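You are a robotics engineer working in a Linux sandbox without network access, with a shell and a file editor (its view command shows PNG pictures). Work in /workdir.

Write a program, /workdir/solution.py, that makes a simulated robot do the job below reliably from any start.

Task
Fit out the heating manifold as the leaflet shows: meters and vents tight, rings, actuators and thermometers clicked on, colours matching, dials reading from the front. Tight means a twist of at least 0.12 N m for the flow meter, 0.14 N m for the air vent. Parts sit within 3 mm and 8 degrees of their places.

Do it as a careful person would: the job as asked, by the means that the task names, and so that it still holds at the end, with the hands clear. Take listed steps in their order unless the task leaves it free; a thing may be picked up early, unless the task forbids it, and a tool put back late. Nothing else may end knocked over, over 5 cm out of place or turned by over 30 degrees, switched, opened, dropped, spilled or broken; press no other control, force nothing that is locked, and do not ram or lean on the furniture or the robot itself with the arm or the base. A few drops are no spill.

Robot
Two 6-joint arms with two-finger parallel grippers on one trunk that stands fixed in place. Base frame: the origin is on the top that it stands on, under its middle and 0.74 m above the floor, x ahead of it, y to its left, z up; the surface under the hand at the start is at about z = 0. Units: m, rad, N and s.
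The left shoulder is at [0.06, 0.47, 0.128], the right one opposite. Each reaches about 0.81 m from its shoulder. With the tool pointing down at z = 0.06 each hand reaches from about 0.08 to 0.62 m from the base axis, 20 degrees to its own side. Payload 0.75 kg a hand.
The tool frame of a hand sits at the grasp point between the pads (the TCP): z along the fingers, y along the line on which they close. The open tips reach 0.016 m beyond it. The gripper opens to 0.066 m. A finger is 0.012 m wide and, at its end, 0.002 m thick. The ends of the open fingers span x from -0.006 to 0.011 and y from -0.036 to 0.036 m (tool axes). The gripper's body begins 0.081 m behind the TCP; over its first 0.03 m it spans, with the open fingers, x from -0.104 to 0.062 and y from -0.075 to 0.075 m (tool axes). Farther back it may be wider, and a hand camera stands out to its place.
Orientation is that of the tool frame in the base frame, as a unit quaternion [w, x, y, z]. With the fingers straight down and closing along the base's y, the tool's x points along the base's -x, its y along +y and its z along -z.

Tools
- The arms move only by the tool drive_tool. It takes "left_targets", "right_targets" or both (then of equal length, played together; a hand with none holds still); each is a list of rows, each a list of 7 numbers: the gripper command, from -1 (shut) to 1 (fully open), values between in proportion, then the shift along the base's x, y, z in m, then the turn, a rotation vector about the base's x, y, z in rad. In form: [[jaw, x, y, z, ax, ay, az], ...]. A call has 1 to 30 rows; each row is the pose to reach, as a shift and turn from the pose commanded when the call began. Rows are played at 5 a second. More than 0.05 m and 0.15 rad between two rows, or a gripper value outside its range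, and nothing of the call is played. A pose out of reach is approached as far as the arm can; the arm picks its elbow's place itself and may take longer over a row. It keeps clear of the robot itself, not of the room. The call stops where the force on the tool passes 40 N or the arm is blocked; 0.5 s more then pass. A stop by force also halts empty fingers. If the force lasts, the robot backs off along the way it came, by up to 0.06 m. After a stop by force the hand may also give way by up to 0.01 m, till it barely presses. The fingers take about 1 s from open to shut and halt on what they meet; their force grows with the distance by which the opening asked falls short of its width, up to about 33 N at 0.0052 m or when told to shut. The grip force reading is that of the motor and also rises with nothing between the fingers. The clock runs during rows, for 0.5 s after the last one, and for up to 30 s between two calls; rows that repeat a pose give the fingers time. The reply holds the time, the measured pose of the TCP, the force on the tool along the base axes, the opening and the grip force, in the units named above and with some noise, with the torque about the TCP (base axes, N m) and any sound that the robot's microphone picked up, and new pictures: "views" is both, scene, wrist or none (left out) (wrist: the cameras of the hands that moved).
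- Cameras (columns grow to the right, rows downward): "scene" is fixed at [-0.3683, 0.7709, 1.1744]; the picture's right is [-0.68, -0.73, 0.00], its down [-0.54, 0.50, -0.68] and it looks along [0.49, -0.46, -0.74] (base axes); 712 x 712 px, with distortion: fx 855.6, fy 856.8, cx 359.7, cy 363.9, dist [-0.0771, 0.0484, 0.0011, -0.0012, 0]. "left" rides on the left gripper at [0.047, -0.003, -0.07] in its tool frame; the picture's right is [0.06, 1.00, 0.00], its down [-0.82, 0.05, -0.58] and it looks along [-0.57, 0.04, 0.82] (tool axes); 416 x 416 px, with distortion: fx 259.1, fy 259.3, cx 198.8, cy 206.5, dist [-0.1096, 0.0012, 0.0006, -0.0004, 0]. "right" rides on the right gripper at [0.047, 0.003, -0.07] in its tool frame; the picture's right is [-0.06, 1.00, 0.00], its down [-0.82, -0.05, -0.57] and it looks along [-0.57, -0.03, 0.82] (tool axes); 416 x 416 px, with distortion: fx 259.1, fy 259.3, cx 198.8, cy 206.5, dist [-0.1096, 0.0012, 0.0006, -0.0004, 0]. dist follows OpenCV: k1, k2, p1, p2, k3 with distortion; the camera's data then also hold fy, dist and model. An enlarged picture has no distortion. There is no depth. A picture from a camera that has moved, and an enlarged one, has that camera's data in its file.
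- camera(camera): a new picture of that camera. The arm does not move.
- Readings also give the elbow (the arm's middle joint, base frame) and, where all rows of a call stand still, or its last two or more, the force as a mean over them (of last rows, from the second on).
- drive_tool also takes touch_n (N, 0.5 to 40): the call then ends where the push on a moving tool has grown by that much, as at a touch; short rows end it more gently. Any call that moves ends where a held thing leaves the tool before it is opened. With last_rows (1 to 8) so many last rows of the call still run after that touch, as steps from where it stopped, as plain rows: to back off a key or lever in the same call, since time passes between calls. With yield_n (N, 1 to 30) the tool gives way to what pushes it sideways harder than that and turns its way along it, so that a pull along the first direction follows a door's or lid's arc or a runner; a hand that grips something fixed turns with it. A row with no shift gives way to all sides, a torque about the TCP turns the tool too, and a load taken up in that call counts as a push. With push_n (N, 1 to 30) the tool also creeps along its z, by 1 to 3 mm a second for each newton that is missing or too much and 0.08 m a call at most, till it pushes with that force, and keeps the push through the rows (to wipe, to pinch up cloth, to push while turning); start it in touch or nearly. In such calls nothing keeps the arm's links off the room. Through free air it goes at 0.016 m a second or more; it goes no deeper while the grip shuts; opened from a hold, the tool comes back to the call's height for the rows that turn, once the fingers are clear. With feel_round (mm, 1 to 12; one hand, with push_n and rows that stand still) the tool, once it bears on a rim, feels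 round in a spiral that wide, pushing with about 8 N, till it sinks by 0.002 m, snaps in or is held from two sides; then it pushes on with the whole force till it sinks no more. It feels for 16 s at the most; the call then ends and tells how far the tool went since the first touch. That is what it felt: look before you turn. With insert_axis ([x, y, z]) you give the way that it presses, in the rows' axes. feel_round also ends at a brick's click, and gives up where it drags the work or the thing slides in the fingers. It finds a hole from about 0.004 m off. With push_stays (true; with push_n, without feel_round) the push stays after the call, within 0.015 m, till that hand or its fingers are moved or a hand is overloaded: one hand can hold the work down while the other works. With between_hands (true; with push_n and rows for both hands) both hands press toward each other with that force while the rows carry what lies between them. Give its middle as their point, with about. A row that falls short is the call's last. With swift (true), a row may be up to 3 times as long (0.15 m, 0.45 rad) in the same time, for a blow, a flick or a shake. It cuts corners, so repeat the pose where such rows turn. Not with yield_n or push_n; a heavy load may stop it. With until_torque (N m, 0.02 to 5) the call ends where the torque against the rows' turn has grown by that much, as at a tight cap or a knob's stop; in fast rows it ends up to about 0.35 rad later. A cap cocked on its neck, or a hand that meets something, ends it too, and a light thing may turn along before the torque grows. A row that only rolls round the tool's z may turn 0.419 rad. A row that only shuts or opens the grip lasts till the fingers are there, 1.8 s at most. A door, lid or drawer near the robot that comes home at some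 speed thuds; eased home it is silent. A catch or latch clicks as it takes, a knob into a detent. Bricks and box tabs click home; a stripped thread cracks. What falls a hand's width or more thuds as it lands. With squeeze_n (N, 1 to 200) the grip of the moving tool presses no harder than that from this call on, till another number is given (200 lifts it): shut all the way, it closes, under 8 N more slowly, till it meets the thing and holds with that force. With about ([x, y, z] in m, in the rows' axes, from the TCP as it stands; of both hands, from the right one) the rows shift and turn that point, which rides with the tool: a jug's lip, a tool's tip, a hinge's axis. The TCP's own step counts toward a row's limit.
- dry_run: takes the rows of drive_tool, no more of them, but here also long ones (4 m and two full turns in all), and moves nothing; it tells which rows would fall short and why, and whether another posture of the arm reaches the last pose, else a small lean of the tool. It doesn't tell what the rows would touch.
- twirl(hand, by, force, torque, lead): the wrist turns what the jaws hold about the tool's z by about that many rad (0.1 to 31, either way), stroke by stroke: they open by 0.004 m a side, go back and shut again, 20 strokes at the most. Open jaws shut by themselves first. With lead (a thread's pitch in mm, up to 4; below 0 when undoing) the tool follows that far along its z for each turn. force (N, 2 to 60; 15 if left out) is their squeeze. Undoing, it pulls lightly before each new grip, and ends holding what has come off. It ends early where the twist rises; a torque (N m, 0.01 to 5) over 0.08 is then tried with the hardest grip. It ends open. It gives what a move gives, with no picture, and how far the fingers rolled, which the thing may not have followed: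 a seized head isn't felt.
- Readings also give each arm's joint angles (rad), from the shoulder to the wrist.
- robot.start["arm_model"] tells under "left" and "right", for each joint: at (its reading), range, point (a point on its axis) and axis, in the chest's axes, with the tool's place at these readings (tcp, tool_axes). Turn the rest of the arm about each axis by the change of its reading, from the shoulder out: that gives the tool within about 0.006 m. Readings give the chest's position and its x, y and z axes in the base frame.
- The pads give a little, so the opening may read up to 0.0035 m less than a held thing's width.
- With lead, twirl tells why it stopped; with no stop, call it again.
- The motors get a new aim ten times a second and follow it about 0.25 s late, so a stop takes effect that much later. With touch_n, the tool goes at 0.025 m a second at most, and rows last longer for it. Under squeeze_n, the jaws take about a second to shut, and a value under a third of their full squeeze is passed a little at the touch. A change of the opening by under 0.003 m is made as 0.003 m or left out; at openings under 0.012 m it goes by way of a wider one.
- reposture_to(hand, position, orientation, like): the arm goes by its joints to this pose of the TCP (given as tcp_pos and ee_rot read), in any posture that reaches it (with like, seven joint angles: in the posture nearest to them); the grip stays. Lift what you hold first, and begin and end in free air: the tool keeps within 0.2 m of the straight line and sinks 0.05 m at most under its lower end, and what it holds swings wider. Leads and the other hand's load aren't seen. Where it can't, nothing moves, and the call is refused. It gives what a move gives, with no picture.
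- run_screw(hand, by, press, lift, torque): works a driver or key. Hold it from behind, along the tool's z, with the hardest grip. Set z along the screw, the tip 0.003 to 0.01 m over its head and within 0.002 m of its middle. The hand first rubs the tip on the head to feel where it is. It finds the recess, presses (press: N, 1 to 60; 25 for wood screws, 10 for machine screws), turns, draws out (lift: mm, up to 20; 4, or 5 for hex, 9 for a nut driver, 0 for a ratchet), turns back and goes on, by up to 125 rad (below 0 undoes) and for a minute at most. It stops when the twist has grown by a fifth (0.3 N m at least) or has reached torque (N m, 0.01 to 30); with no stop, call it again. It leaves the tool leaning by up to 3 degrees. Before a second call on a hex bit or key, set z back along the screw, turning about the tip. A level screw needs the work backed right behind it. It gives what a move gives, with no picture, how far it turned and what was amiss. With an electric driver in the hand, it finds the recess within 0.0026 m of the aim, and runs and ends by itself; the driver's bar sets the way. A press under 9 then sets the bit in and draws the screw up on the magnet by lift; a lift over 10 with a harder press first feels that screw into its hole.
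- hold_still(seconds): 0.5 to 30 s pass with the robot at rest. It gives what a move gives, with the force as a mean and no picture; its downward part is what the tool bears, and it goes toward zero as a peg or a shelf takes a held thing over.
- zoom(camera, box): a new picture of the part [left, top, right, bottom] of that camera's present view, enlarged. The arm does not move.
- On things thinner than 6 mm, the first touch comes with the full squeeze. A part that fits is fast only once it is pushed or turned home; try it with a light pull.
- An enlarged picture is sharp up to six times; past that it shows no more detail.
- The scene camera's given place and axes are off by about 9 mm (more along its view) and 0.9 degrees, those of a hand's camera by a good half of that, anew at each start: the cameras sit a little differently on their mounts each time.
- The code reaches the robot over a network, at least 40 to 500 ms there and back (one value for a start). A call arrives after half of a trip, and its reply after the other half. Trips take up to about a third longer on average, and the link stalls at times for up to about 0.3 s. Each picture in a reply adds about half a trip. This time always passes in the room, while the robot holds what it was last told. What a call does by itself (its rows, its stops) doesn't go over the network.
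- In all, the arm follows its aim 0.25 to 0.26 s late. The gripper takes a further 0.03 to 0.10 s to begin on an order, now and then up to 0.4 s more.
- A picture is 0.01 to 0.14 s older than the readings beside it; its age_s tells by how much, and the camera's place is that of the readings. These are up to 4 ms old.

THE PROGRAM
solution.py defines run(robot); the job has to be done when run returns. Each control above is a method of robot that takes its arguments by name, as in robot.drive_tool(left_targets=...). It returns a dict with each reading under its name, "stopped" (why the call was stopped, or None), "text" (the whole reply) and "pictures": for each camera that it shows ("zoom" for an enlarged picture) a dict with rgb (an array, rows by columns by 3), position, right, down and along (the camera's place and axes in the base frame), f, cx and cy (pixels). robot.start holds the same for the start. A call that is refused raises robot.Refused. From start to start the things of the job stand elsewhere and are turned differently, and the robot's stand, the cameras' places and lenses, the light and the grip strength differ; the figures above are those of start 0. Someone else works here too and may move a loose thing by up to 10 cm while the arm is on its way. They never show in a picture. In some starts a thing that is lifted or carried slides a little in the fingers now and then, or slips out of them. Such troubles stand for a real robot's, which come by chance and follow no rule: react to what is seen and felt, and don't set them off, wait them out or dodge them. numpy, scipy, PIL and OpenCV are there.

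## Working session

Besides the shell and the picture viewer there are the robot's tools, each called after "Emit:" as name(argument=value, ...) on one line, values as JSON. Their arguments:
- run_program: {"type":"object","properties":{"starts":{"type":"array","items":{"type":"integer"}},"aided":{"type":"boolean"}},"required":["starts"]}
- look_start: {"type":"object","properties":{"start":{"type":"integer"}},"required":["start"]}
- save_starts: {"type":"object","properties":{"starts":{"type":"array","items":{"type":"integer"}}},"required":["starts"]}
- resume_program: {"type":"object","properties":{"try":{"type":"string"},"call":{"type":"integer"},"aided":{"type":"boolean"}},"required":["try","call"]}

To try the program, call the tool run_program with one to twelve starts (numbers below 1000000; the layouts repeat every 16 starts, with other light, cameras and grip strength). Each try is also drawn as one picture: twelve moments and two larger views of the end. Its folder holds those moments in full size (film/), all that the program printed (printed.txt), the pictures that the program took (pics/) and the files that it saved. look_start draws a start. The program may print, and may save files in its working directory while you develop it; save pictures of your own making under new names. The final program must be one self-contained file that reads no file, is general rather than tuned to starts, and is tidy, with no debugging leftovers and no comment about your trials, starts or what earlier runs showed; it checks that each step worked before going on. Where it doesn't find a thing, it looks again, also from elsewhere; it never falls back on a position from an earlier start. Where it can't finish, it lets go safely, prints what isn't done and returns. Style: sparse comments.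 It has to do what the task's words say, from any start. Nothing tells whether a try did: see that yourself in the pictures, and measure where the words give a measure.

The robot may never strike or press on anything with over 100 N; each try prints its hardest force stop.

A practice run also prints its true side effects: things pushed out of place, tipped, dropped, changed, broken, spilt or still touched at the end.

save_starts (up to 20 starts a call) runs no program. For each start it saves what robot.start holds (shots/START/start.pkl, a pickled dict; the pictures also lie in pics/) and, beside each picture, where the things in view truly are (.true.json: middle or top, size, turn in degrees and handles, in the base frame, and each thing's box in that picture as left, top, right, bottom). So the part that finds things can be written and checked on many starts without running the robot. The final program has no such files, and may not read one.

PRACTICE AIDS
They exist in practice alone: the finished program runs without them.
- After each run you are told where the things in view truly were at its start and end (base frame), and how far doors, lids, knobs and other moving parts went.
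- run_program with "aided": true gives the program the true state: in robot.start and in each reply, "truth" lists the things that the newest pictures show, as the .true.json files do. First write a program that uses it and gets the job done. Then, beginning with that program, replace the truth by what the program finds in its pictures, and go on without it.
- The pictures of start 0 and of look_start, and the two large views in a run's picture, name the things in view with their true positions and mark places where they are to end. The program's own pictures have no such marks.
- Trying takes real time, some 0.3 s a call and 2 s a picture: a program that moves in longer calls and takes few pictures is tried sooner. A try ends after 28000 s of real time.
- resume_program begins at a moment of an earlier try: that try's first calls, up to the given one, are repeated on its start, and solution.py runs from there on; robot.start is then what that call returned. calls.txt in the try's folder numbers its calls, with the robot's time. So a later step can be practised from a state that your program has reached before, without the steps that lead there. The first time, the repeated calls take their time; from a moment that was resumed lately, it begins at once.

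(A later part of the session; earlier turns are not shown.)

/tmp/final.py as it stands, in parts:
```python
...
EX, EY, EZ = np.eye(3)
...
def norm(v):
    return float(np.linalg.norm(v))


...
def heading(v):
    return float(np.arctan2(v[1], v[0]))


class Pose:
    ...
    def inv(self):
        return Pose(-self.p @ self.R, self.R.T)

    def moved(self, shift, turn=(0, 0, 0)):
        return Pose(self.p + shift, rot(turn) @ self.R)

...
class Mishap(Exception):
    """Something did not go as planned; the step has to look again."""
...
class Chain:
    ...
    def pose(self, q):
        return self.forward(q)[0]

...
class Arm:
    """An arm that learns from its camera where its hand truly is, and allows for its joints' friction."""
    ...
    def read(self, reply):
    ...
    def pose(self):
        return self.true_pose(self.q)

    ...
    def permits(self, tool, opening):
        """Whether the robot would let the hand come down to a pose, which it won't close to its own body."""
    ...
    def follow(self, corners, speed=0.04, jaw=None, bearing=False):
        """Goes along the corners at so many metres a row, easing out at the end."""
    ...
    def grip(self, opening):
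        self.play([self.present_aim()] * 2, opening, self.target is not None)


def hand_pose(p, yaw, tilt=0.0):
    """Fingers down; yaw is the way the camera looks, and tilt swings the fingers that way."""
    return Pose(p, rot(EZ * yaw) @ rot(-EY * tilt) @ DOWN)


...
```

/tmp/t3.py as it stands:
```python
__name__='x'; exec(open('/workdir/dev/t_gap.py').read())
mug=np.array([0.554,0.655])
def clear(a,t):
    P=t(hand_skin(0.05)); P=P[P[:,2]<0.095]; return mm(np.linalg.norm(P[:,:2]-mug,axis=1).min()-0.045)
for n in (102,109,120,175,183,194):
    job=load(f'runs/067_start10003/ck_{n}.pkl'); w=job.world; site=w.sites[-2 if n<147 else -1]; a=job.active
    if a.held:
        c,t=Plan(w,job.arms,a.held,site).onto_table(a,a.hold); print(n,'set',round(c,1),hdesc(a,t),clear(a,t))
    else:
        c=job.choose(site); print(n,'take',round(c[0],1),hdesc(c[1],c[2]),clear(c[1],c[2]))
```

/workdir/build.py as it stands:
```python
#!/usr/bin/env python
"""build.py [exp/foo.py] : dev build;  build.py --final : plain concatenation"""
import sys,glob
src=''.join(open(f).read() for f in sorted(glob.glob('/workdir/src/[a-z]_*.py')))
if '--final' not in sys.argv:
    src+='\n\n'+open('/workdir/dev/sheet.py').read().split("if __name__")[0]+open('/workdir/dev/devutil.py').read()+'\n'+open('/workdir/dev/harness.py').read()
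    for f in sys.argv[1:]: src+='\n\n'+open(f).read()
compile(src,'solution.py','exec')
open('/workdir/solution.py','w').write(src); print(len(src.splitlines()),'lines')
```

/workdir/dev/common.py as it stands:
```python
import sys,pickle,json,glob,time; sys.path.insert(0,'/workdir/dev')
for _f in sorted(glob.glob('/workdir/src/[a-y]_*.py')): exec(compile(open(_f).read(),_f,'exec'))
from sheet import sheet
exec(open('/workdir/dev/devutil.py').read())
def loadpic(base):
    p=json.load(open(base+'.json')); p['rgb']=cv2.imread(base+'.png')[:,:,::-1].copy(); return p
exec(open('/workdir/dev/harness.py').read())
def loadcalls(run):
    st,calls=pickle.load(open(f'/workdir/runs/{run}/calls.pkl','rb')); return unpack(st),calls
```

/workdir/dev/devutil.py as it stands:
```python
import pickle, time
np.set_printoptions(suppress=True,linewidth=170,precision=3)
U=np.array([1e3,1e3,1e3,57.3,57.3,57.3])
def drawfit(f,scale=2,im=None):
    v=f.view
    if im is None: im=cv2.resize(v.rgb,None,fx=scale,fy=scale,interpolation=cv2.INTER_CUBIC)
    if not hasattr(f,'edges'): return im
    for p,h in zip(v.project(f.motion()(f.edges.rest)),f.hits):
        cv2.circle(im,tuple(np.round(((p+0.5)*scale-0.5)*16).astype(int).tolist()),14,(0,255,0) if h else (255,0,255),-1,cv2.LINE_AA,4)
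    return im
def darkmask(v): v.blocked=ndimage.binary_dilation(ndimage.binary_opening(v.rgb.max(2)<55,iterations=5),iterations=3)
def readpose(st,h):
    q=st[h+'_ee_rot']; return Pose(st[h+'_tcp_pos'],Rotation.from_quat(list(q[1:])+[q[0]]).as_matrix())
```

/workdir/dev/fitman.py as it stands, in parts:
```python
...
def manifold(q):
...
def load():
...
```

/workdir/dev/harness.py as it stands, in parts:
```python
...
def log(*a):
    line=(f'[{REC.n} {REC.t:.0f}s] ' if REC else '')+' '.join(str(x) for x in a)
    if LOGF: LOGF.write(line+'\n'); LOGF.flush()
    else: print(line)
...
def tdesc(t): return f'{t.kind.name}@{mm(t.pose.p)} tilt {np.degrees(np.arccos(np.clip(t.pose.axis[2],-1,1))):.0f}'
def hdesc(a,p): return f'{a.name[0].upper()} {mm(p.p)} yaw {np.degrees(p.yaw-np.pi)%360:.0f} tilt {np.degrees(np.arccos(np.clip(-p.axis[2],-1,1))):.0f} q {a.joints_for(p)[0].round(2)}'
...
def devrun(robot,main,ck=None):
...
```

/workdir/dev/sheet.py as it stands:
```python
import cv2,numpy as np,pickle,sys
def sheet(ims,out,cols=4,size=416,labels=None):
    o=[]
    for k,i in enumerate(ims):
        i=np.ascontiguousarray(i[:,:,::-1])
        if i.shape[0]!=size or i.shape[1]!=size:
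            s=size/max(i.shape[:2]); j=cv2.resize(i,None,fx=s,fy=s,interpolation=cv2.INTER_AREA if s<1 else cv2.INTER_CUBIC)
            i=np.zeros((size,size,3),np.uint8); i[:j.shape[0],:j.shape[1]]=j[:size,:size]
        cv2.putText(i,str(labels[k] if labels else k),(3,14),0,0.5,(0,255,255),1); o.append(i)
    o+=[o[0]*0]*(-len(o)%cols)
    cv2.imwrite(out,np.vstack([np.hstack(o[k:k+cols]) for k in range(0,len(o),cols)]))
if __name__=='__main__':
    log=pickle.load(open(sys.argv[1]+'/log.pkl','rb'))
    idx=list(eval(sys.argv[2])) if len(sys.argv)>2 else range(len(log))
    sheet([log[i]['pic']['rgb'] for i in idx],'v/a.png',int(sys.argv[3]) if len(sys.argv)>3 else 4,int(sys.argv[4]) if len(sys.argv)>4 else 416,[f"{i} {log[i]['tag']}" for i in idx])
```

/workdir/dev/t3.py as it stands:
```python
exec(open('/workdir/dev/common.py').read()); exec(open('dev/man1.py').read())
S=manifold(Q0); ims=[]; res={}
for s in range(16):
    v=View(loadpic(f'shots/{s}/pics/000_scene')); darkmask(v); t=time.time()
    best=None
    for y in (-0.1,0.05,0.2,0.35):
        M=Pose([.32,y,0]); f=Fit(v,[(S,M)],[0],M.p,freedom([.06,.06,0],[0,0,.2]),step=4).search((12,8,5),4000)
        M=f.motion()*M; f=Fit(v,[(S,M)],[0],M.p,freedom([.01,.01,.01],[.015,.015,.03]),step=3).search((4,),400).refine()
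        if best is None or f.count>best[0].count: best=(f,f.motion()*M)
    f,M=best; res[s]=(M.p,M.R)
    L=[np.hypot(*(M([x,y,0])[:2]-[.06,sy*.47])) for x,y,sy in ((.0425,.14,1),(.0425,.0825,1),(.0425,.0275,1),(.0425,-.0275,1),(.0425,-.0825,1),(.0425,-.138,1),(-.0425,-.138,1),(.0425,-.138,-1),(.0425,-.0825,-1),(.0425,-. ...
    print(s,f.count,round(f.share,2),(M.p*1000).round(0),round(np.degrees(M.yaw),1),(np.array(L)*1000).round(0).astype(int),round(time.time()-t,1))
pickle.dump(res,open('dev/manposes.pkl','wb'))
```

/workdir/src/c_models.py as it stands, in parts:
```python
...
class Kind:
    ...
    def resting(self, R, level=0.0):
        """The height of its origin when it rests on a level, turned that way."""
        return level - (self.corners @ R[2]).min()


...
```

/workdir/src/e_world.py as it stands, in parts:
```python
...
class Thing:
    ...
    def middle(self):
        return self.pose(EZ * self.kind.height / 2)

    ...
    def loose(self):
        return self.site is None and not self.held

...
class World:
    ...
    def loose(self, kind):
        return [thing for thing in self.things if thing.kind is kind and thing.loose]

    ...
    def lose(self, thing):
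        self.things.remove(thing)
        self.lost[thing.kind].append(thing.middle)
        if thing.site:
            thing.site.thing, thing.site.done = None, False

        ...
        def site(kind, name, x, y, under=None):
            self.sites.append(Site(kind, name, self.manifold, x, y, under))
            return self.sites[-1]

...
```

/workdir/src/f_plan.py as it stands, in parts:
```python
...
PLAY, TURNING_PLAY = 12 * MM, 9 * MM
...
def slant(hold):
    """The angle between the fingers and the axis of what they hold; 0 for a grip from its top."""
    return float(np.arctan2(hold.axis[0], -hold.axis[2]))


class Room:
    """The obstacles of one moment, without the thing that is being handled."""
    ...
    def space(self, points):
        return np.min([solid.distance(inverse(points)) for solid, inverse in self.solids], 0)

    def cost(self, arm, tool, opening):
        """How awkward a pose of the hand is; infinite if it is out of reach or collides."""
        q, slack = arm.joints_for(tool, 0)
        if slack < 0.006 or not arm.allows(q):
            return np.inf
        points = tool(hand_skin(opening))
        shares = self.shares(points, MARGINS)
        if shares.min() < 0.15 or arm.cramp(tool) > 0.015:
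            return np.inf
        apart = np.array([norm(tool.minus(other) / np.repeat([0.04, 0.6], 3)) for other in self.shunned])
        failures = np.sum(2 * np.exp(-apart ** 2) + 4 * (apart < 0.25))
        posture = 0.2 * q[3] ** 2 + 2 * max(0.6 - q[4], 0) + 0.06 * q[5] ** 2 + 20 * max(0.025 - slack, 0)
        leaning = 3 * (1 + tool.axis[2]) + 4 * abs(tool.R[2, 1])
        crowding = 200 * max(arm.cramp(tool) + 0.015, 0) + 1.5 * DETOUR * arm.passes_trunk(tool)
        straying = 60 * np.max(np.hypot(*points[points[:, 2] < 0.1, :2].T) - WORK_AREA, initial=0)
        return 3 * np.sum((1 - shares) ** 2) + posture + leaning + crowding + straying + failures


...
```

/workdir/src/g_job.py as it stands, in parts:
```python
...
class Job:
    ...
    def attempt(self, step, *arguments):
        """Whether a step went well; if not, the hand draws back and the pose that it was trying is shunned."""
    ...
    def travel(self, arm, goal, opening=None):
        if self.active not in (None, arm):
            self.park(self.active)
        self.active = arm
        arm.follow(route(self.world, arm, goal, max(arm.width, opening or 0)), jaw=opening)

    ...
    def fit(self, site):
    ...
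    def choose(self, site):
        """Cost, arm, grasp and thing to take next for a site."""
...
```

```bash
cd /workdir && ls -d runs/*/ | awk -F'[/_]' '{print $2}' | uniq -c | tail -22 | tr '\n' ' '; for r in runs/04[78]_* runs/05[1-7]_* runs/06[0-46]_*; do [ -f $r/log.txt ] && echo -n "$r:$(grep -c '=====' $r/log.txt) "; done; nproc
cat > /tmp/t4.py <<'E'
exec(open('/workdir/dev/common.py').read())
import re
from multiprocessing import Pool
Arm.permits=lambda *a: True
def one(run):
    global WORK_AREA
    L=open(run+'/log.txt').read().splitlines(); out=[]; name=None
    for l in L:
        if '=====' in l:
            name=l.split('===== ')[1].split(' real')[0]; n=int(l[1:].split()[0])
            if not ('collar' in name or 'actuator' in name or 'ring' in name): continue
            try: job=load(f'{run}/ck_{n}.pkl')
            except Exception as e: out.append(f'{run} {e}'); break
            w=job.world; site=[s for s in w.sites if s.name==name][0]; w.letdowns=[]; w.shunned=[]; site.stops=[]
            if not any(norm(t.middle[:2])>0.58 for t in w.loose(site.kind)): continue
            r=[]
            for WORK_AREA in (9,0.7):
                c=job.choose(site); r.append((round(c[0],1),c[0]<np.inf and hdesc(c[1],c[2])[:42]))
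            out.append(f'{run} {name} {r[0]} '+('same' if r[0]==r[1] else str(r[1])))
    return out
if __name__=='__main__':
    for o in Pool(4).imap(one,sorted(glob.glob('runs/048_*'))): print('\n'.join(o))
E
timeout 550 python /tmp/t4.py
```

```text
      1 046      12 047      12 048      12 049      12 050       1 051       1 052       3 053      12 054      12 055       1 056       1 057      12 058      12 059       2 060       1 061       1 062      12 063       2 064      12 065       1 066       2 067 runs/047_start1297:21 runs/047_start1299:20 runs/047_start1301:20 runs/047_start1302:20 runs/047_start1305:20 runs/047_start1307:20 runs/047_start1308:20 runs/047_start1309:20 runs/047_start1311:20 runs/047_start1315:20 runs/047_start2003:20 runs/047_start2005:20 runs/048_start1297:20 runs/048_start1312:20 runs/048_start1313:20 runs/048_start1314:20 runs/048_start1316:20 runs/048_start1319:20 runs/048_start1320:20 runs/048_start1322:20 runs/048_start1323:20 runs/048_start1324:20 runs/048_start1325:20 runs/048_start1326:20 runs/052_start4031:1 runs/053_start3009:1 runs/053_start4002:1 runs/053_start4031:1 runs/056_start6000:7 runs/057_start6000:12 runs/060_start8022:8 runs/060_start8039:8 runs/061_start8039:16 runs/062_start8039:7 runs/064_start9008:14 runs/064_start9015:14 runs/066_start9020:20 2

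runs/048_start1312 lock collar for purple (np.float64(1.7), 'L [ 87.6 175.7  18.7] yaw 285 tilt 11 q [1') same
runs/048_start1312 lock collar for orange (np.float64(1.5), 'L [177.4 326.8  18.8] yaw 300 tilt 0 q [ 0') same
runs/048_start1312 lock collar for green (np.float64(1.9), 'L [231.1 485.8  18.8] yaw 15 tilt 11 q [-0') same
runs/048_start1312 lock collar for yellow (np.float64(1.2), 'L [523.1 493.1  18.8] yaw 0 tilt 0 q [-0.0') (np.float64(3.7), 'L [520.8 493.3  20.2] yaw 45 tilt 11 q [-0')


runs/048_start1316 lock collar for purple (np.float64(4.0), 'R [212.4 153.5  18.7] yaw 240 tilt 11 q [ ') same
runs/048_start1316 lock collar for orange (np.float64(12.4), 'L [195.8 299.   18.7] yaw 300 tilt 0 q [ 1') same
runs/048_start1316 lock collar for green (np.float64(1.8), 'L [ 82.3 313.   18.7] yaw 270 tilt 11 q [ ') same
runs/048_start1316 lock collar for yellow (np.float64(1.2), 'L [546.4 481.   18.8] yaw 0 tilt 0 q [ 0.0') (np.float64(4.3), 'L [544.1 481.2  20.2] yaw 45 tilt 11 q [ 0')
runs/048_start1316 orange actuator on its valve (np.float64(0.0), 'R [ 406.8 -423.9   44.9] yaw 15 tilt 0 q [') same
runs/048_start1316 purple actuator on its valve (np.float64(0.0), 'R [ 495.3 -356.9   45.2] yaw 15 tilt 0 q [') same
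runs/048_start1319 lock collar for purple (np.float64(1.2), 'R [182.  -90.2  18.9] yaw 15 tilt 0 q [1.2') same
runs/048_start1319 lock collar for orange (np.float64(1.4), 'R [141.2 103.1  20.2] yaw 75 tilt 11 q [1.') same
runs/048_start1319 lock collar for green (np.float64(1.3), 'L [524.2 306.5  20.3] yaw 345 tilt 11 q [ ') same
runs/048_start1319 lock collar for yellow (np.float64(1.0), 'L [562.9 385.2  19.1] yaw 0 tilt 0 q [0.15') (np.float64(1.4), 'L [560.7 385.3  20.5] yaw 30 tilt 11 q [ 0')
runs/048_start1320 lock collar for purple (np.float64(1.3), 'R [132.3 -15.3  18.7] yaw 30 tilt 0 q [1.3') same
runs/048_start1320 lock collar for orange (np.float64(1.4), 'L [183.8 168.3  18.9] yaw 330 tilt 0 q [1.') same
runs/048_start1320 lock collar for green (np.float64(1.5), 'L [339.8 273.3  20.2] yaw 270 tilt 11 q [ ') same
runs/048_start1320 lock collar for yellow (np.float64(1.4), 'L [440.9 399.1  18.8] yaw 90 tilt 0 q [0.1') same

runs/048_start1323 lock collar for purple (np.float64(1.1), 'R [141.8 -50.   18.9] yaw 75 tilt 0 q [ 1.') same
runs/048_start1323 lock collar for orange (np.float64(1.7), 'L [145.1 262.7  20.2] yaw 270 tilt 11 q [ ') same
runs/048_start1323 lock collar for green (np.float64(1.6), 'L [592.1 365.3  18.7] yaw 60 tilt 11 q [0.') (np.float64(5.9), 'L [591.1 363.4  18.8] yaw 60 tilt 0 q [0.1')
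runs/048_start1323 lock collar for yellow (np.float64(1.3), 'L [457.7 555.4  18.7] yaw 15 tilt 0 q [-0.') (np.float64(4.0), 'L [455.4 554.9  20.1] yaw 45 tilt 11 q [-0')
runs/048_start1324 lock collar for purple (np.float64(12.3), 'L [186.5 251.5  18.8] yaw 300 tilt 0 q [ 1') same
runs/048_start1324 lock collar for orange (np.float64(12.4), 'L [449.6 289.6  20.3] yaw 345 tilt 11 q [ ') same
runs/048_start1324 lock collar for green (np.float64(2.0), 'L [211.3 367.5  18.7] yaw 330 tilt 11 q [ ') same
runs/048_start1324 lock collar for yellow (np.float64(1.2), 'L [459.3 482.1  18.8] yaw 0 tilt 0 q [-0.0') (np.float64(1.3), 'L [457.  482.3  20.2] yaw 30 tilt 11 q [-0')
runs/048_start1324 orange actuator on its valve (np.float64(12.2), 'R [ 453.6 -341.4   29.8] yaw 300 tilt 40 q') (np.float64(12.6), 'R [ 453.6 -341.4   29.8] yaw 300 tilt 40 q')
runs/048_start1325 lock collar for purple (np.float64(1.8), 'L [435.7 247.7  18.7] yaw 300 tilt 11 q [ ') same
runs/048_start1325 lock collar for orange (np.float64(1.4), 'L [425.9 509.8  18.9] yaw 0 tilt 0 q [-0.0') (np.float64(1.6), 'L [423.6 510.   20.3] yaw 30 tilt 11 q [ 0')
runs/048_start1325 lock collar for green (np.float64(1.2), 'L [461.2 601.3  18.8] yaw 15 tilt 0 q [-0.') (np.float64(6.3), 'L [459.  600.9  20.2] yaw 45 tilt 11 q [-0')
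runs/048_start1325 lock collar for yellow (np.float64(1.2), 'L [379.4 659.6  18.8] yaw 30 tilt 0 q [-0.') (np.float64(6.1), 'L [377.4 658.6  20.2] yaw 60 tilt 11 q [-0')
```

```bash
cd /workdir && sed -i 's/points\[points\[:, 2\] < 0.1, :2\]/points[points[:, 2] < 0.09, :2]/' src/f_plan.py && sed -i 's/Pool(4)/Pool(2)/' /tmp/t4.py && timeout 550 python /tmp/t4.py | grep -v same | sed 's/np.float64//g'; python /tmp/t3.py
```

```text
runs/048_start1312 lock collar for yellow ((1.2), 'L [523.1 493.1  18.8] yaw 0 tilt 0 q [-0.0') ((3.7), 'L [520.8 493.3  20.2] yaw 45 tilt 11 q [-0')


runs/048_start1316 lock collar for yellow ((1.2), 'L [546.4 481.   18.8] yaw 0 tilt 0 q [ 0.0') ((4.3), 'L [544.1 481.2  20.2] yaw 45 tilt 11 q [ 0')
runs/048_start1319 lock collar for yellow ((1.0), 'L [562.9 385.2  19.1] yaw 0 tilt 0 q [0.15') ((1.4), 'L [560.7 385.3  20.5] yaw 30 tilt 11 q [ 0')

runs/048_start1323 lock collar for green ((1.6), 'L [592.1 365.3  18.7] yaw 60 tilt 11 q [0.') ((4.6), 'L [587.5 365.3  18.7] yaw 120 tilt 11 q [0')
runs/048_start1323 lock collar for yellow ((1.3), 'L [457.7 555.4  18.7] yaw 15 tilt 0 q [-0.') ((4.0), 'L [455.4 554.9  20.1] yaw 45 tilt 11 q [-0')
runs/048_start1324 lock collar for yellow ((1.2), 'L [459.3 482.1  18.8] yaw 0 tilt 0 q [-0.0') ((1.2), 'L [458.5 483.9  18.8] yaw 45 tilt 0 q [-0.')
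runs/048_start1324 orange actuator on its valve ((12.2), 'R [ 453.6 -341.4   29.8] yaw 300 tilt 40 q') ((12.6), 'R [ 453.6 -341.4   29.8] yaw 300 tilt 40 q')
runs/048_start1325 lock collar for orange ((1.4), 'L [425.9 509.8  18.9] yaw 0 tilt 0 q [-0.0') ((1.5), 'L [425.2 511.6  18.9] yaw 45 tilt 0 q [-0.')
runs/048_start1325 lock collar for green ((1.2), 'L [461.2 601.3  18.8] yaw 15 tilt 0 q [-0.') ((6.3), 'L [459.  600.9  20.2] yaw 45 tilt 11 q [-0')
runs/048_start1325 lock collar for yellow ((1.2), 'L [379.4 659.6  18.8] yaw 30 tilt 0 q [-0.') ((6.1), 'L [377.4 658.6  20.2] yaw 60 tilt 11 q [-0')

102 take 39.9 L [498.4 553.3  16.1] yaw 255 tilt 40 q [ 0.12  0.41  1.95 -0.94  0.92 -1.09] 49.0
109 set 32.3 L [ 92.6 212.7  27.5] yaw 300 tilt 40 q [1.37 0.38 1.95 0.18 1.48 0.22] 537.0
120 take 13.5 L [470.4 596.8  27.5] yaw 286 tilt 50 q [-0.66  0.56  1.73  0.8   1.35 -2.35] -12.9
175 take 39.0 L [383.6 579.1  16.2] yaw 165 tilt 40 q [-0.65  0.03  2.58  1.45  0.53  0.9 ] 109.7
183 set 32.3 L [ 92.3 213.4  29.5] yaw 300 tilt 40 q [1.36 0.37 1.95 0.19 1.49 0.22] 536.4
194 take 12.8 L [447.4 595.7  27.8] yaw 285 tilt 50 q [-0.69  0.51  1.81  0.78  1.35 -2.4 ] 6.7
```

```bash
cd /workdir && grep -n "=====" runs/066_start9020/log.txt | sed -n 14,20p; cat > exp/gap.py <<'E'
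def gap(job):
    w=job.world
    def get(site):
        site.mishaps,w.shunned,w.letdowns=0,[],[]
        for k in range(14):
            a=job.active
            if a.held and abs(slant(a.hold))<0.5: return True
            site.mishaps+=not (job.attempt(job.deliver,site,True) if a.held else job.attempt(job.fetch,site))
            if site.mishaps>5: break
    def topple(site,y):
        a=job.active; t=a.held; room=Room(w,t); k=t.kind
        for z in (0.004,0.012,0.02,0.03,0.04,0.05,0.06,0.07):
            for x in (0.094,0.09,0.098):
                for sign in (1,-1):
                    for yaw in (0,np.pi):
                        p=w.manifold([x,y,0]); along=sign*w.manifold.R[:,1]
                        tool=hand_pose(p,heading(along)+yaw,0.8*(1 if yaw else -1)); R=(tool*a.hold).R
                        tool=Pose(np.r_[(p-R[:,2]*k.height*0.3)[:2],k.resting(R)+z],R)*a.hold.inv()
                        if room.cost(a,tool,k.width+PLAY)<14 and room.space((tool*a.hold)(k.corners)).min()>0.001 and a.permits(tool,k.width+PLAY):
                            job.travel(a,tool.moved(EZ*0.03)); a.follow([tool],0.01); log('DROP',z,tdesc(Thing(k,a.pose*a.hold)))
                            a.grip(k.width+PLAY); a.grip(k.width+PLAY); t.pose=a.pose*a.hold; w.lose(t); a.held=None
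                            a.follow([a.pose.moved(EZ*0.06)],0.015); return
        raise Mishap('no corner')
    sites=[s for s in w.sites if 'actuator' in s.name and not s.done]
    for site,y in zip(sites,(-0.145,-0.11)):
        if get(site): job.attempt(topple,site,y)
        job.fit(site); SUMMARY.append('ok' if site.done else 'FAIL')
    job.attempt(job.park,job.active)
def run(robot): devrun(robot,gap,'/workdir/runs/066_start9020/CK')
E
N=$(grep "===== orange actuator" runs/066_start9020/log.txt | head -1 | sed 's/^\[\([0-9]*\) .*/\1/'); echo $N; sed -i "s/CK/ck_$N.pkl/" exp/gap.py; python build.py exp/gap.py; sed -n "$((N-1)),$((N+1))p" runs/066_start9020/calls.txt | cut -c1-150
```

```text
491:[1032 1361s] ===== adapter ring for purple real 1101
512:[1057 1393s] ===== yellow actuator on its valve real 1126
534:[1083 1426s] ===== green actuator on its valve real 1155
553:[1104 1456s] ===== orange actuator on its valve real 1179
586:[1141 1512s] ===== purple actuator on its valve real 1222
617:[1175 1558s] ===== red thermometer on the supply bar real 1256
638:[1199 1593s] ===== blue thermometer on the return bar real 1284
1104
2443 lines
1103 1456.3 s drive_tool
1104 1456.4 s camera
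1105 1463.7 s drive_tool
```

Emit:
resume_program(try="066_start9020", call=1104)

```text
start 9020: the program ran to its end; ended at 1684 s after 140 calls; force stops 0; side effects: none; picture: runs/068_start9020/film.png
truly, at the start (base frame, m): lock collar middle [0.429, 0.314, 0.006], turned 157.0 degrees; lock collar middle [0.436, 0.501, 0.006], turned 114.0 degrees; lock collar middle [0.187, 0.393, 0.006], turned -11.0 degrees; lock collar middle [0.166, 0.275, 0.006], turned 2.0 degrees; flow meter middle [0.32, 0.404, 0.05], turned -83.0 degrees; valve adapter ring middle [0.247, -0.252, 0.006], turned -82.0 degrees; yellow actuator middle [0.23, -0.455, 0.026], turned -115.0 degrees; flow meter middle [0.326, 0.352, 0.05], turned -83.0 degrees; valve adapter ring middle [0.181, -0.357, 0.006], turned 108.0 degrees; green actuator middle [0.404, -0.25, 0.026], turned -76.0 degrees; flow meter middle [0.333, 0.299, 0.05], turned -83.0 degrees; valve adapter ring middle [0.36, -0.319, 0.006], turned -117.0 degrees; orange actuator middle [0.447, -0.329, 0.021], turned -60.0 degrees; flow meter middle [0.339, 0.247, 0.05], turned -83.0 degrees; valve adapter ring middle [0.26, -0.312, 0.006], turned -98.0 degrees; purple actuator middle [0.307, -0.404, 0.026], turned -105.0 degrees
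truly, at the end (base frame, m): lock collar middle [0.355, -0.008, 0.09], turned 20.0 degrees; lock collar middle [0.355, 0.048, 0.09], turned -1.0 degrees; lock collar middle [0.356, -0.063, 0.09], turned 123.0 degrees; lock collar middle [0.355, -0.118, 0.09], turned -14.0 degrees; flow meter middle [0.355, 0.048, 0.092], turned 171.0 degrees; yellow actuator middle [0.27, 0.048, 0.092], turned -164.0 degrees; flow meter middle [0.355, -0.007, 0.092], turned -113.0 degrees; green actuator middle [0.27, -0.007, 0.092], turned -90.0 degrees; flow meter middle [0.355, -0.062, 0.092], turned 112.0 degrees; flow meter middle [0.355, -0.117, 0.092], turned -95.0 degrees; air vent middle [0.27, -0.173, 0.089], turned -173.0 degrees; red thermometer middle [0.273, 0.292, 0.024], turned -83.0 degrees; air vent middle [0.355, -0.173, 0.089], turned -98.0 degrees; blue thermometer middle [0.279, 0.239, 0.024], turned -83.0 degrees; fittings holder middle [0.299, 0.322, 0.014], turned -83.0 degrees; tape measure middle [0.63, -0.64, 0.033], turned -70.0 degrees
calls 1244 pics 39 sim 1684s real 1017s cpu 27s mishaps 1 ok ok
```

```bash
cd /workdir && cp old/final_065.py solution.py; cat runs/068_start9020/log.txt | cut -c1-190 | grep -v "sight\|settle\|permits"
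```

```text
[1104 1456s] -- fetch
[1104 1456s] choose orange actuator@[ 427.8 -405.7   21. ] tilt 90 R [ 408.6 -370.9   29.7] yaw 299 tilt 40 q [ 0.72  0.44  1.83 -0.8   1.14  2.21] cost 12.2
[1110 1469s]    shut 40.8
[1111 1470s] -- deliver
[1114 1477s]    hold ['310/0.93', '302/0.93'] change [-0.5  0.1 -0.  -0.  -0.  -0. ] slant 49.8 w 40.8 
[1114 1477s]    set down [ 420. -400.    0.] R [ 426.9 -396.1   39.5] yaw 30 tilt 50 q [ 0.39  0.96  0.9  -0.19  2.13 -0.15]
[1117 1481s]    bear 2 miss [ 0.2 -0.2  0.4] F [14.4  5.3  4.6] origin z 0.4
[1118 1482s]    bear 0 miss [ 0.  -0.   0.1] F [ 0.3 -0.9  0.1] origin z 0.5
[1121 1485s] -- fetch
[1121 1485s] choose orange actuator@[ 420.4 -400.3    0.2] tilt 0 R [ 422.9 -399.7   44.7] yaw 15 tilt 0 q [ 0.32  0.33  1.77 -0.04  1.04  0.07] cost 0.0
[1127 1493s]    shut 40.4
[1130 1502s] DROP 0.004 orange actuator@[ 379.1 -220.7   19.6] tilt 46
[1132 1504s]    lose orange actuator@[ 380.3 -221.6   19.4] tilt 46
[1133 1506s] ===== orange actuator on its valve real 901
[1133 1506s] -- fetch
[1133 1506s] search [('orange actuator', 1)]
[1136 1514s]    found orange actuator@[ 379.6 -221.2   21. ] tilt 90 view 1136 range 0.25
[1136 1514s] searched, missing []
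[1136 1514s] choose orange actuator@[ 379.6 -221.2   21. ] tilt 90 R [ 379.8 -262.8   29.1] yaw 90 tilt 50 q [ 0.31  0.39  2.03  1.18  0.89 -2.15] cost 12.3
[1142 1524s]    shut 40.4
[1143 1525s] -- deliver
[1145 1532s]    hold ['261/0.99', '252/0.96'] change [-0.   0.1  0.1 -0.  -0.   0. ] slant 40.0 w 40.4 
[1145 1532s]    set down [ 380. -380.    0.] R [ 385.6 -378.6   41.5] yaw 15 tilt 40 q [0.38 0.7  1.29 0.01 1.83 0.12]
[1148 1536s]    bear 2 miss [ 0.1 -0.5  0.1] F [-0.2 -0.7  5.1] origin z 0.1
[1149 1537s]    bear 0 miss [0. 0. 0.] F [-1.4 -1.4 -0.1] origin z 0.1
[1153 1540s] -- fetch
[1153 1540s] choose orange actuator@[ 380.1 -381.1    0.3] tilt 0 R [ 382.3 -379.8   44.8] yaw 30 tilt 0 q [ 0.4   0.24  1.9  -0.04  0.99 -0.11] cost 0.0
[1159 1549s]    shut 40.8
[1160 1550s] -- deliver
[1163 1554s]    hold ['303/0.94', '100/0.29'] change [-0.4  0.1 -0.   0.   0.  -0. ] slant 0.0 w 40.8 
[1163 1554s]    insert [ 244.2 -112.9   66. ] R [ 245.2 -111.4  110.2] yaw 60 tilt 0 q [ 1.11  0.4   1.42 -0.04  1.32  0.07]
[1168 1561s]    bear 3 miss [-0.4  0.3 -0.2] F [2.6 4.4 7. ] origin z 67.8
[1169 1562s]    bear 12 miss [0.  0.1 1.9] F [ 2.9  4.  18.3] origin z 67.7
[1170 1564s] HEARD snap
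[1170 1564s]    bear 22 miss [ 0.4 -0.   0.9] F [ 2.9  5.4 25.5] origin z 66.6
[1171 1566s]    bear 0 miss [ 0.1 -0.  -0. ] F [0.6 3.2 0.2] origin z 66.6
[1175 1569s]    site True 66.1 232/1.00 
[1175 1569s] -- fasten
[1175 1569s] done orange actuator on its valve
[1175 1569s] -- fetch
[1175 1569s] choose purple actuator@[ 274.3 -455.9    0.2] tilt 0 R [ 276.8 -455.2   44.7] yaw 15 tilt 0 q [ 0.28 -0.12  2.37 -0.04  0.88  0.03] cost 0.0
[1178 1573s]    lose purple actuator@[ 274.3 -455.9    0.2] tilt 0
[1178 1573s]    gone purple actuator@[ 274.3 -455.9    0.2] tilt 0 view 1178
[1178 1573s]    found purple actuator@[ 254.7 -520.1    0.3] tilt 0 view 1178 range 0.15
[1178 1573s] PRINT Trying again after: the purple actuator is not where it was seen
[1178 1573s] MISHAP w 65.6 R [ 277.9 -456.1   85.6] yaw 15 tilt 1 q [ 0.28 -0.21  2.3  -0.04  1.03  0.02]
[1179 1575s]    bear 0 miss [-0.5  0.2  0.1] F [ 0.1  0.3 -0.6] 
[1181 1578s] -- fetch
[1181 1578s] choose purple actuator@[ 254.7 -520.1    0.3] tilt 0 R [ 256.9 -521.3   44.8] yaw 330 tilt 0 q [ 0.02 -0.21  2.46 -0.04  0.87  0.55] cost 0.0
[1186 1586s]    shut 40.4
[1189 1593s] DROP 0.06 purple actuator@[ 378.4 -186.6   74.9] tilt 46
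[1191 1595s]    lose purple actuator@[ 382.2 -187.6   74.9] tilt 47
[1192 1597s] ===== purple actuator on its valve real 960
[1192 1597s] -- fetch
[1192 1597s] search [('purple actuator', 1)]
[1196 1605s]    found purple actuator@[ 377.  -190.4   20.9] tilt 90 view 1196 range 0.34
[1196 1605s] searched, missing []
[1196 1605s] nothing to choose
[1196 1605s] SHOVE purple actuator@[ 377.  -190.4   20.9] tilt 90 R [ 377.  -178.4   47.9] yaw 165 tilt 0 q [ 0.8   0.55  1.39 -0.04  1.2  -2.07] [ -0.1 -88.    0. ] cost 7.4
[1200 1615s]    shut 0.0
[1206 1624s] -- fetch
[1206 1624s] choose purple actuator@[ 374.7 -267.4   20.8] tilt 90 R [ 365.5 -306.1   29.5] yaw 77 tilt 40 q [ 0.31  0.22  2.21  1.09  0.66 -1.92] cost 12.2
[1212 1637s]    shut 40.8
[1213 1638s] -- deliver
[1216 1644s]    hold ['295/0.89', '289/0.87'] change [-0.4  0.1 -0.2  0.   0.  -0. ] slant 49.7 w 40.8 
[1216 1644s]    set down [ 320. -360.    0.] R [ 327.6 -358.1   39.8] yaw 15 tilt 50 q [0.45 0.68 1.45 0.09 1.87 0.18]
[1219 1648s]    bear 2 miss [-0.1 -0.9  0.2] F [-0.8 -0.8  4.5] origin z 0.2
[1220 1649s]    bear 0 miss [0. 0. 0.] F [-2.4 -0.5  0.5] origin z 0.2
[1224 1652s] -- fetch
[1224 1652s] choose purple actuator@[ 319.9 -361.1    0.1] tilt 0 R [ 322.1 -359.8   44.6] yaw 30 tilt 0 q [ 0.53  0.11  2.09 -0.04  0.93  0.01] cost 0.0
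[1229 1661s]    shut 40.8
[1230 1662s] -- deliver
[1233 1666s]    hold ['320/0.97', '73/0.22'] change [ 0. -0.  0.  0.  0.  0.] slant 0.2 w 40.8 
[1233 1666s]    insert [ 243.1 -167.9   66. ] R [ 244.  -166.4  110.3] yaw 60 tilt 0 q [ 1.05  0.24  1.66 -0.03  1.24  0.01]
[1236 1671s]    bear 3 miss [ 0.4  0.5 -0.3] F [1.8 3.2 5.9] origin z 67.7
[1237 1672s]    bear 12 miss [ 0.1 -0.1  1.5] F [ 1.8  2.5 18.5] origin z 67.2
[1238 1673s] HEARD snap
[1238 1673s]    bear 22 miss [-0.5  0.   0.9] F [ 2.1  5.1 29.4] origin z 66.1
[1239 1675s]    bear 0 miss [ 0.1 -0.   0.1] F [1.2 2.9 0.1] origin z 66.2
[1243 1678s]    site True 66.0 229/0.98 
[1243 1678s] -- fasten
[1243 1678s] done purple actuator on its valve
```

View /workdir/runs/068_start9020/film.png

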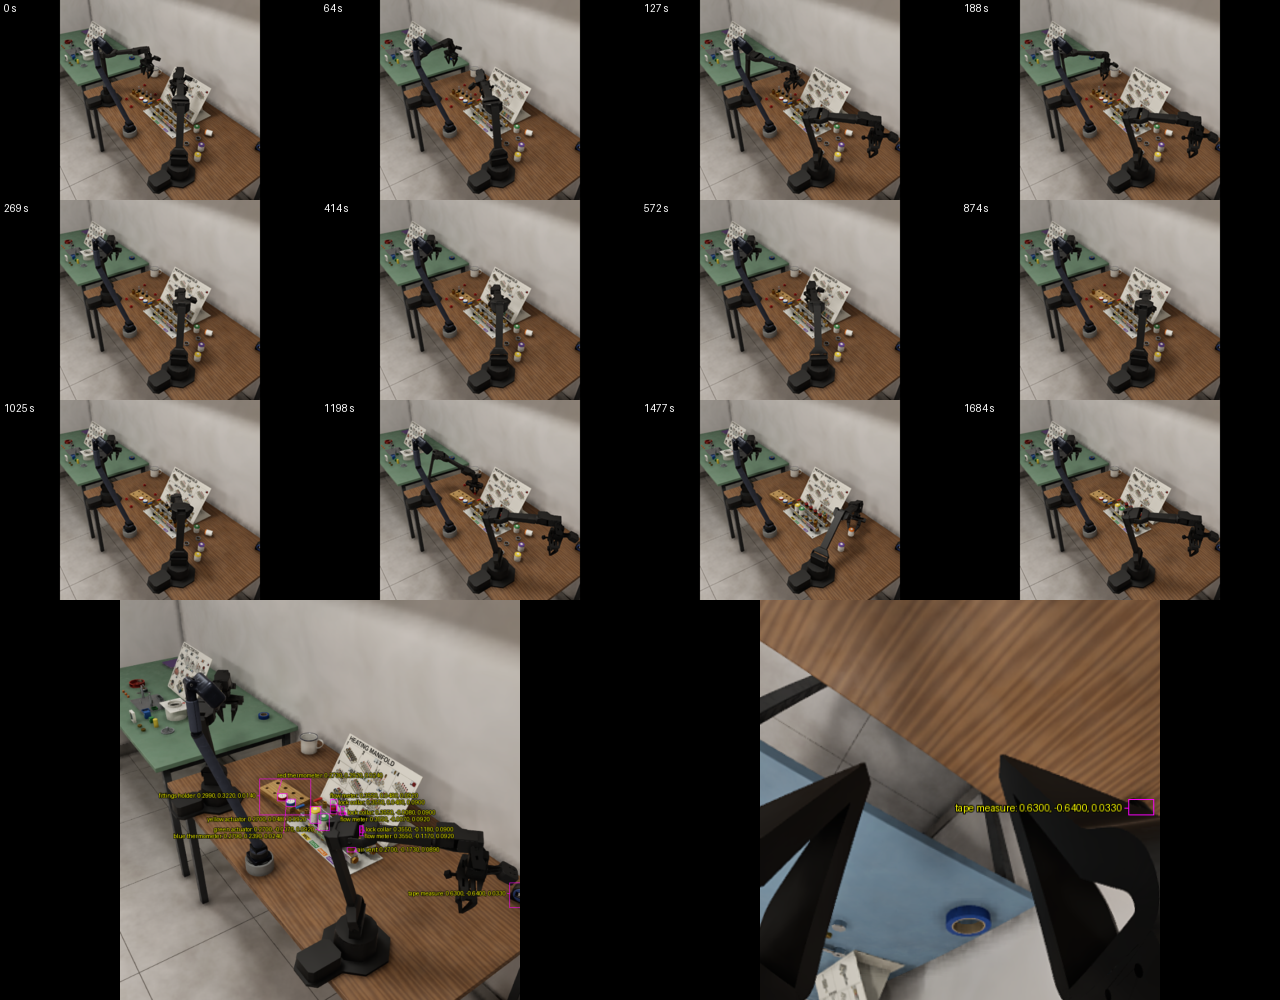

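```bash
cd /workdir && python build.py --final && awk 'length>120' solution.py | wc -l && cp solution.py old/final_069.py && cp -r src old/src_069 && python -m pyflakes solution.py 2>&1 | head; grep -n "open(\|pickle\|json\|import " solution.py; ls -d runs/*start11[0-9][0-9][0-9] 2>/dev/null
```

```text
2236 lines
0
python3.13: No module named pyflakes
1:import copy
2:import itertools
3:import re
5:import numpy as np
6:import cv2
7:from scipy import ndimage
8:from scipy.optimize import linear_sum_assignment
9:from scipy.spatial import ConvexHull
10:from scipy.spatial.transform import Rotation
```

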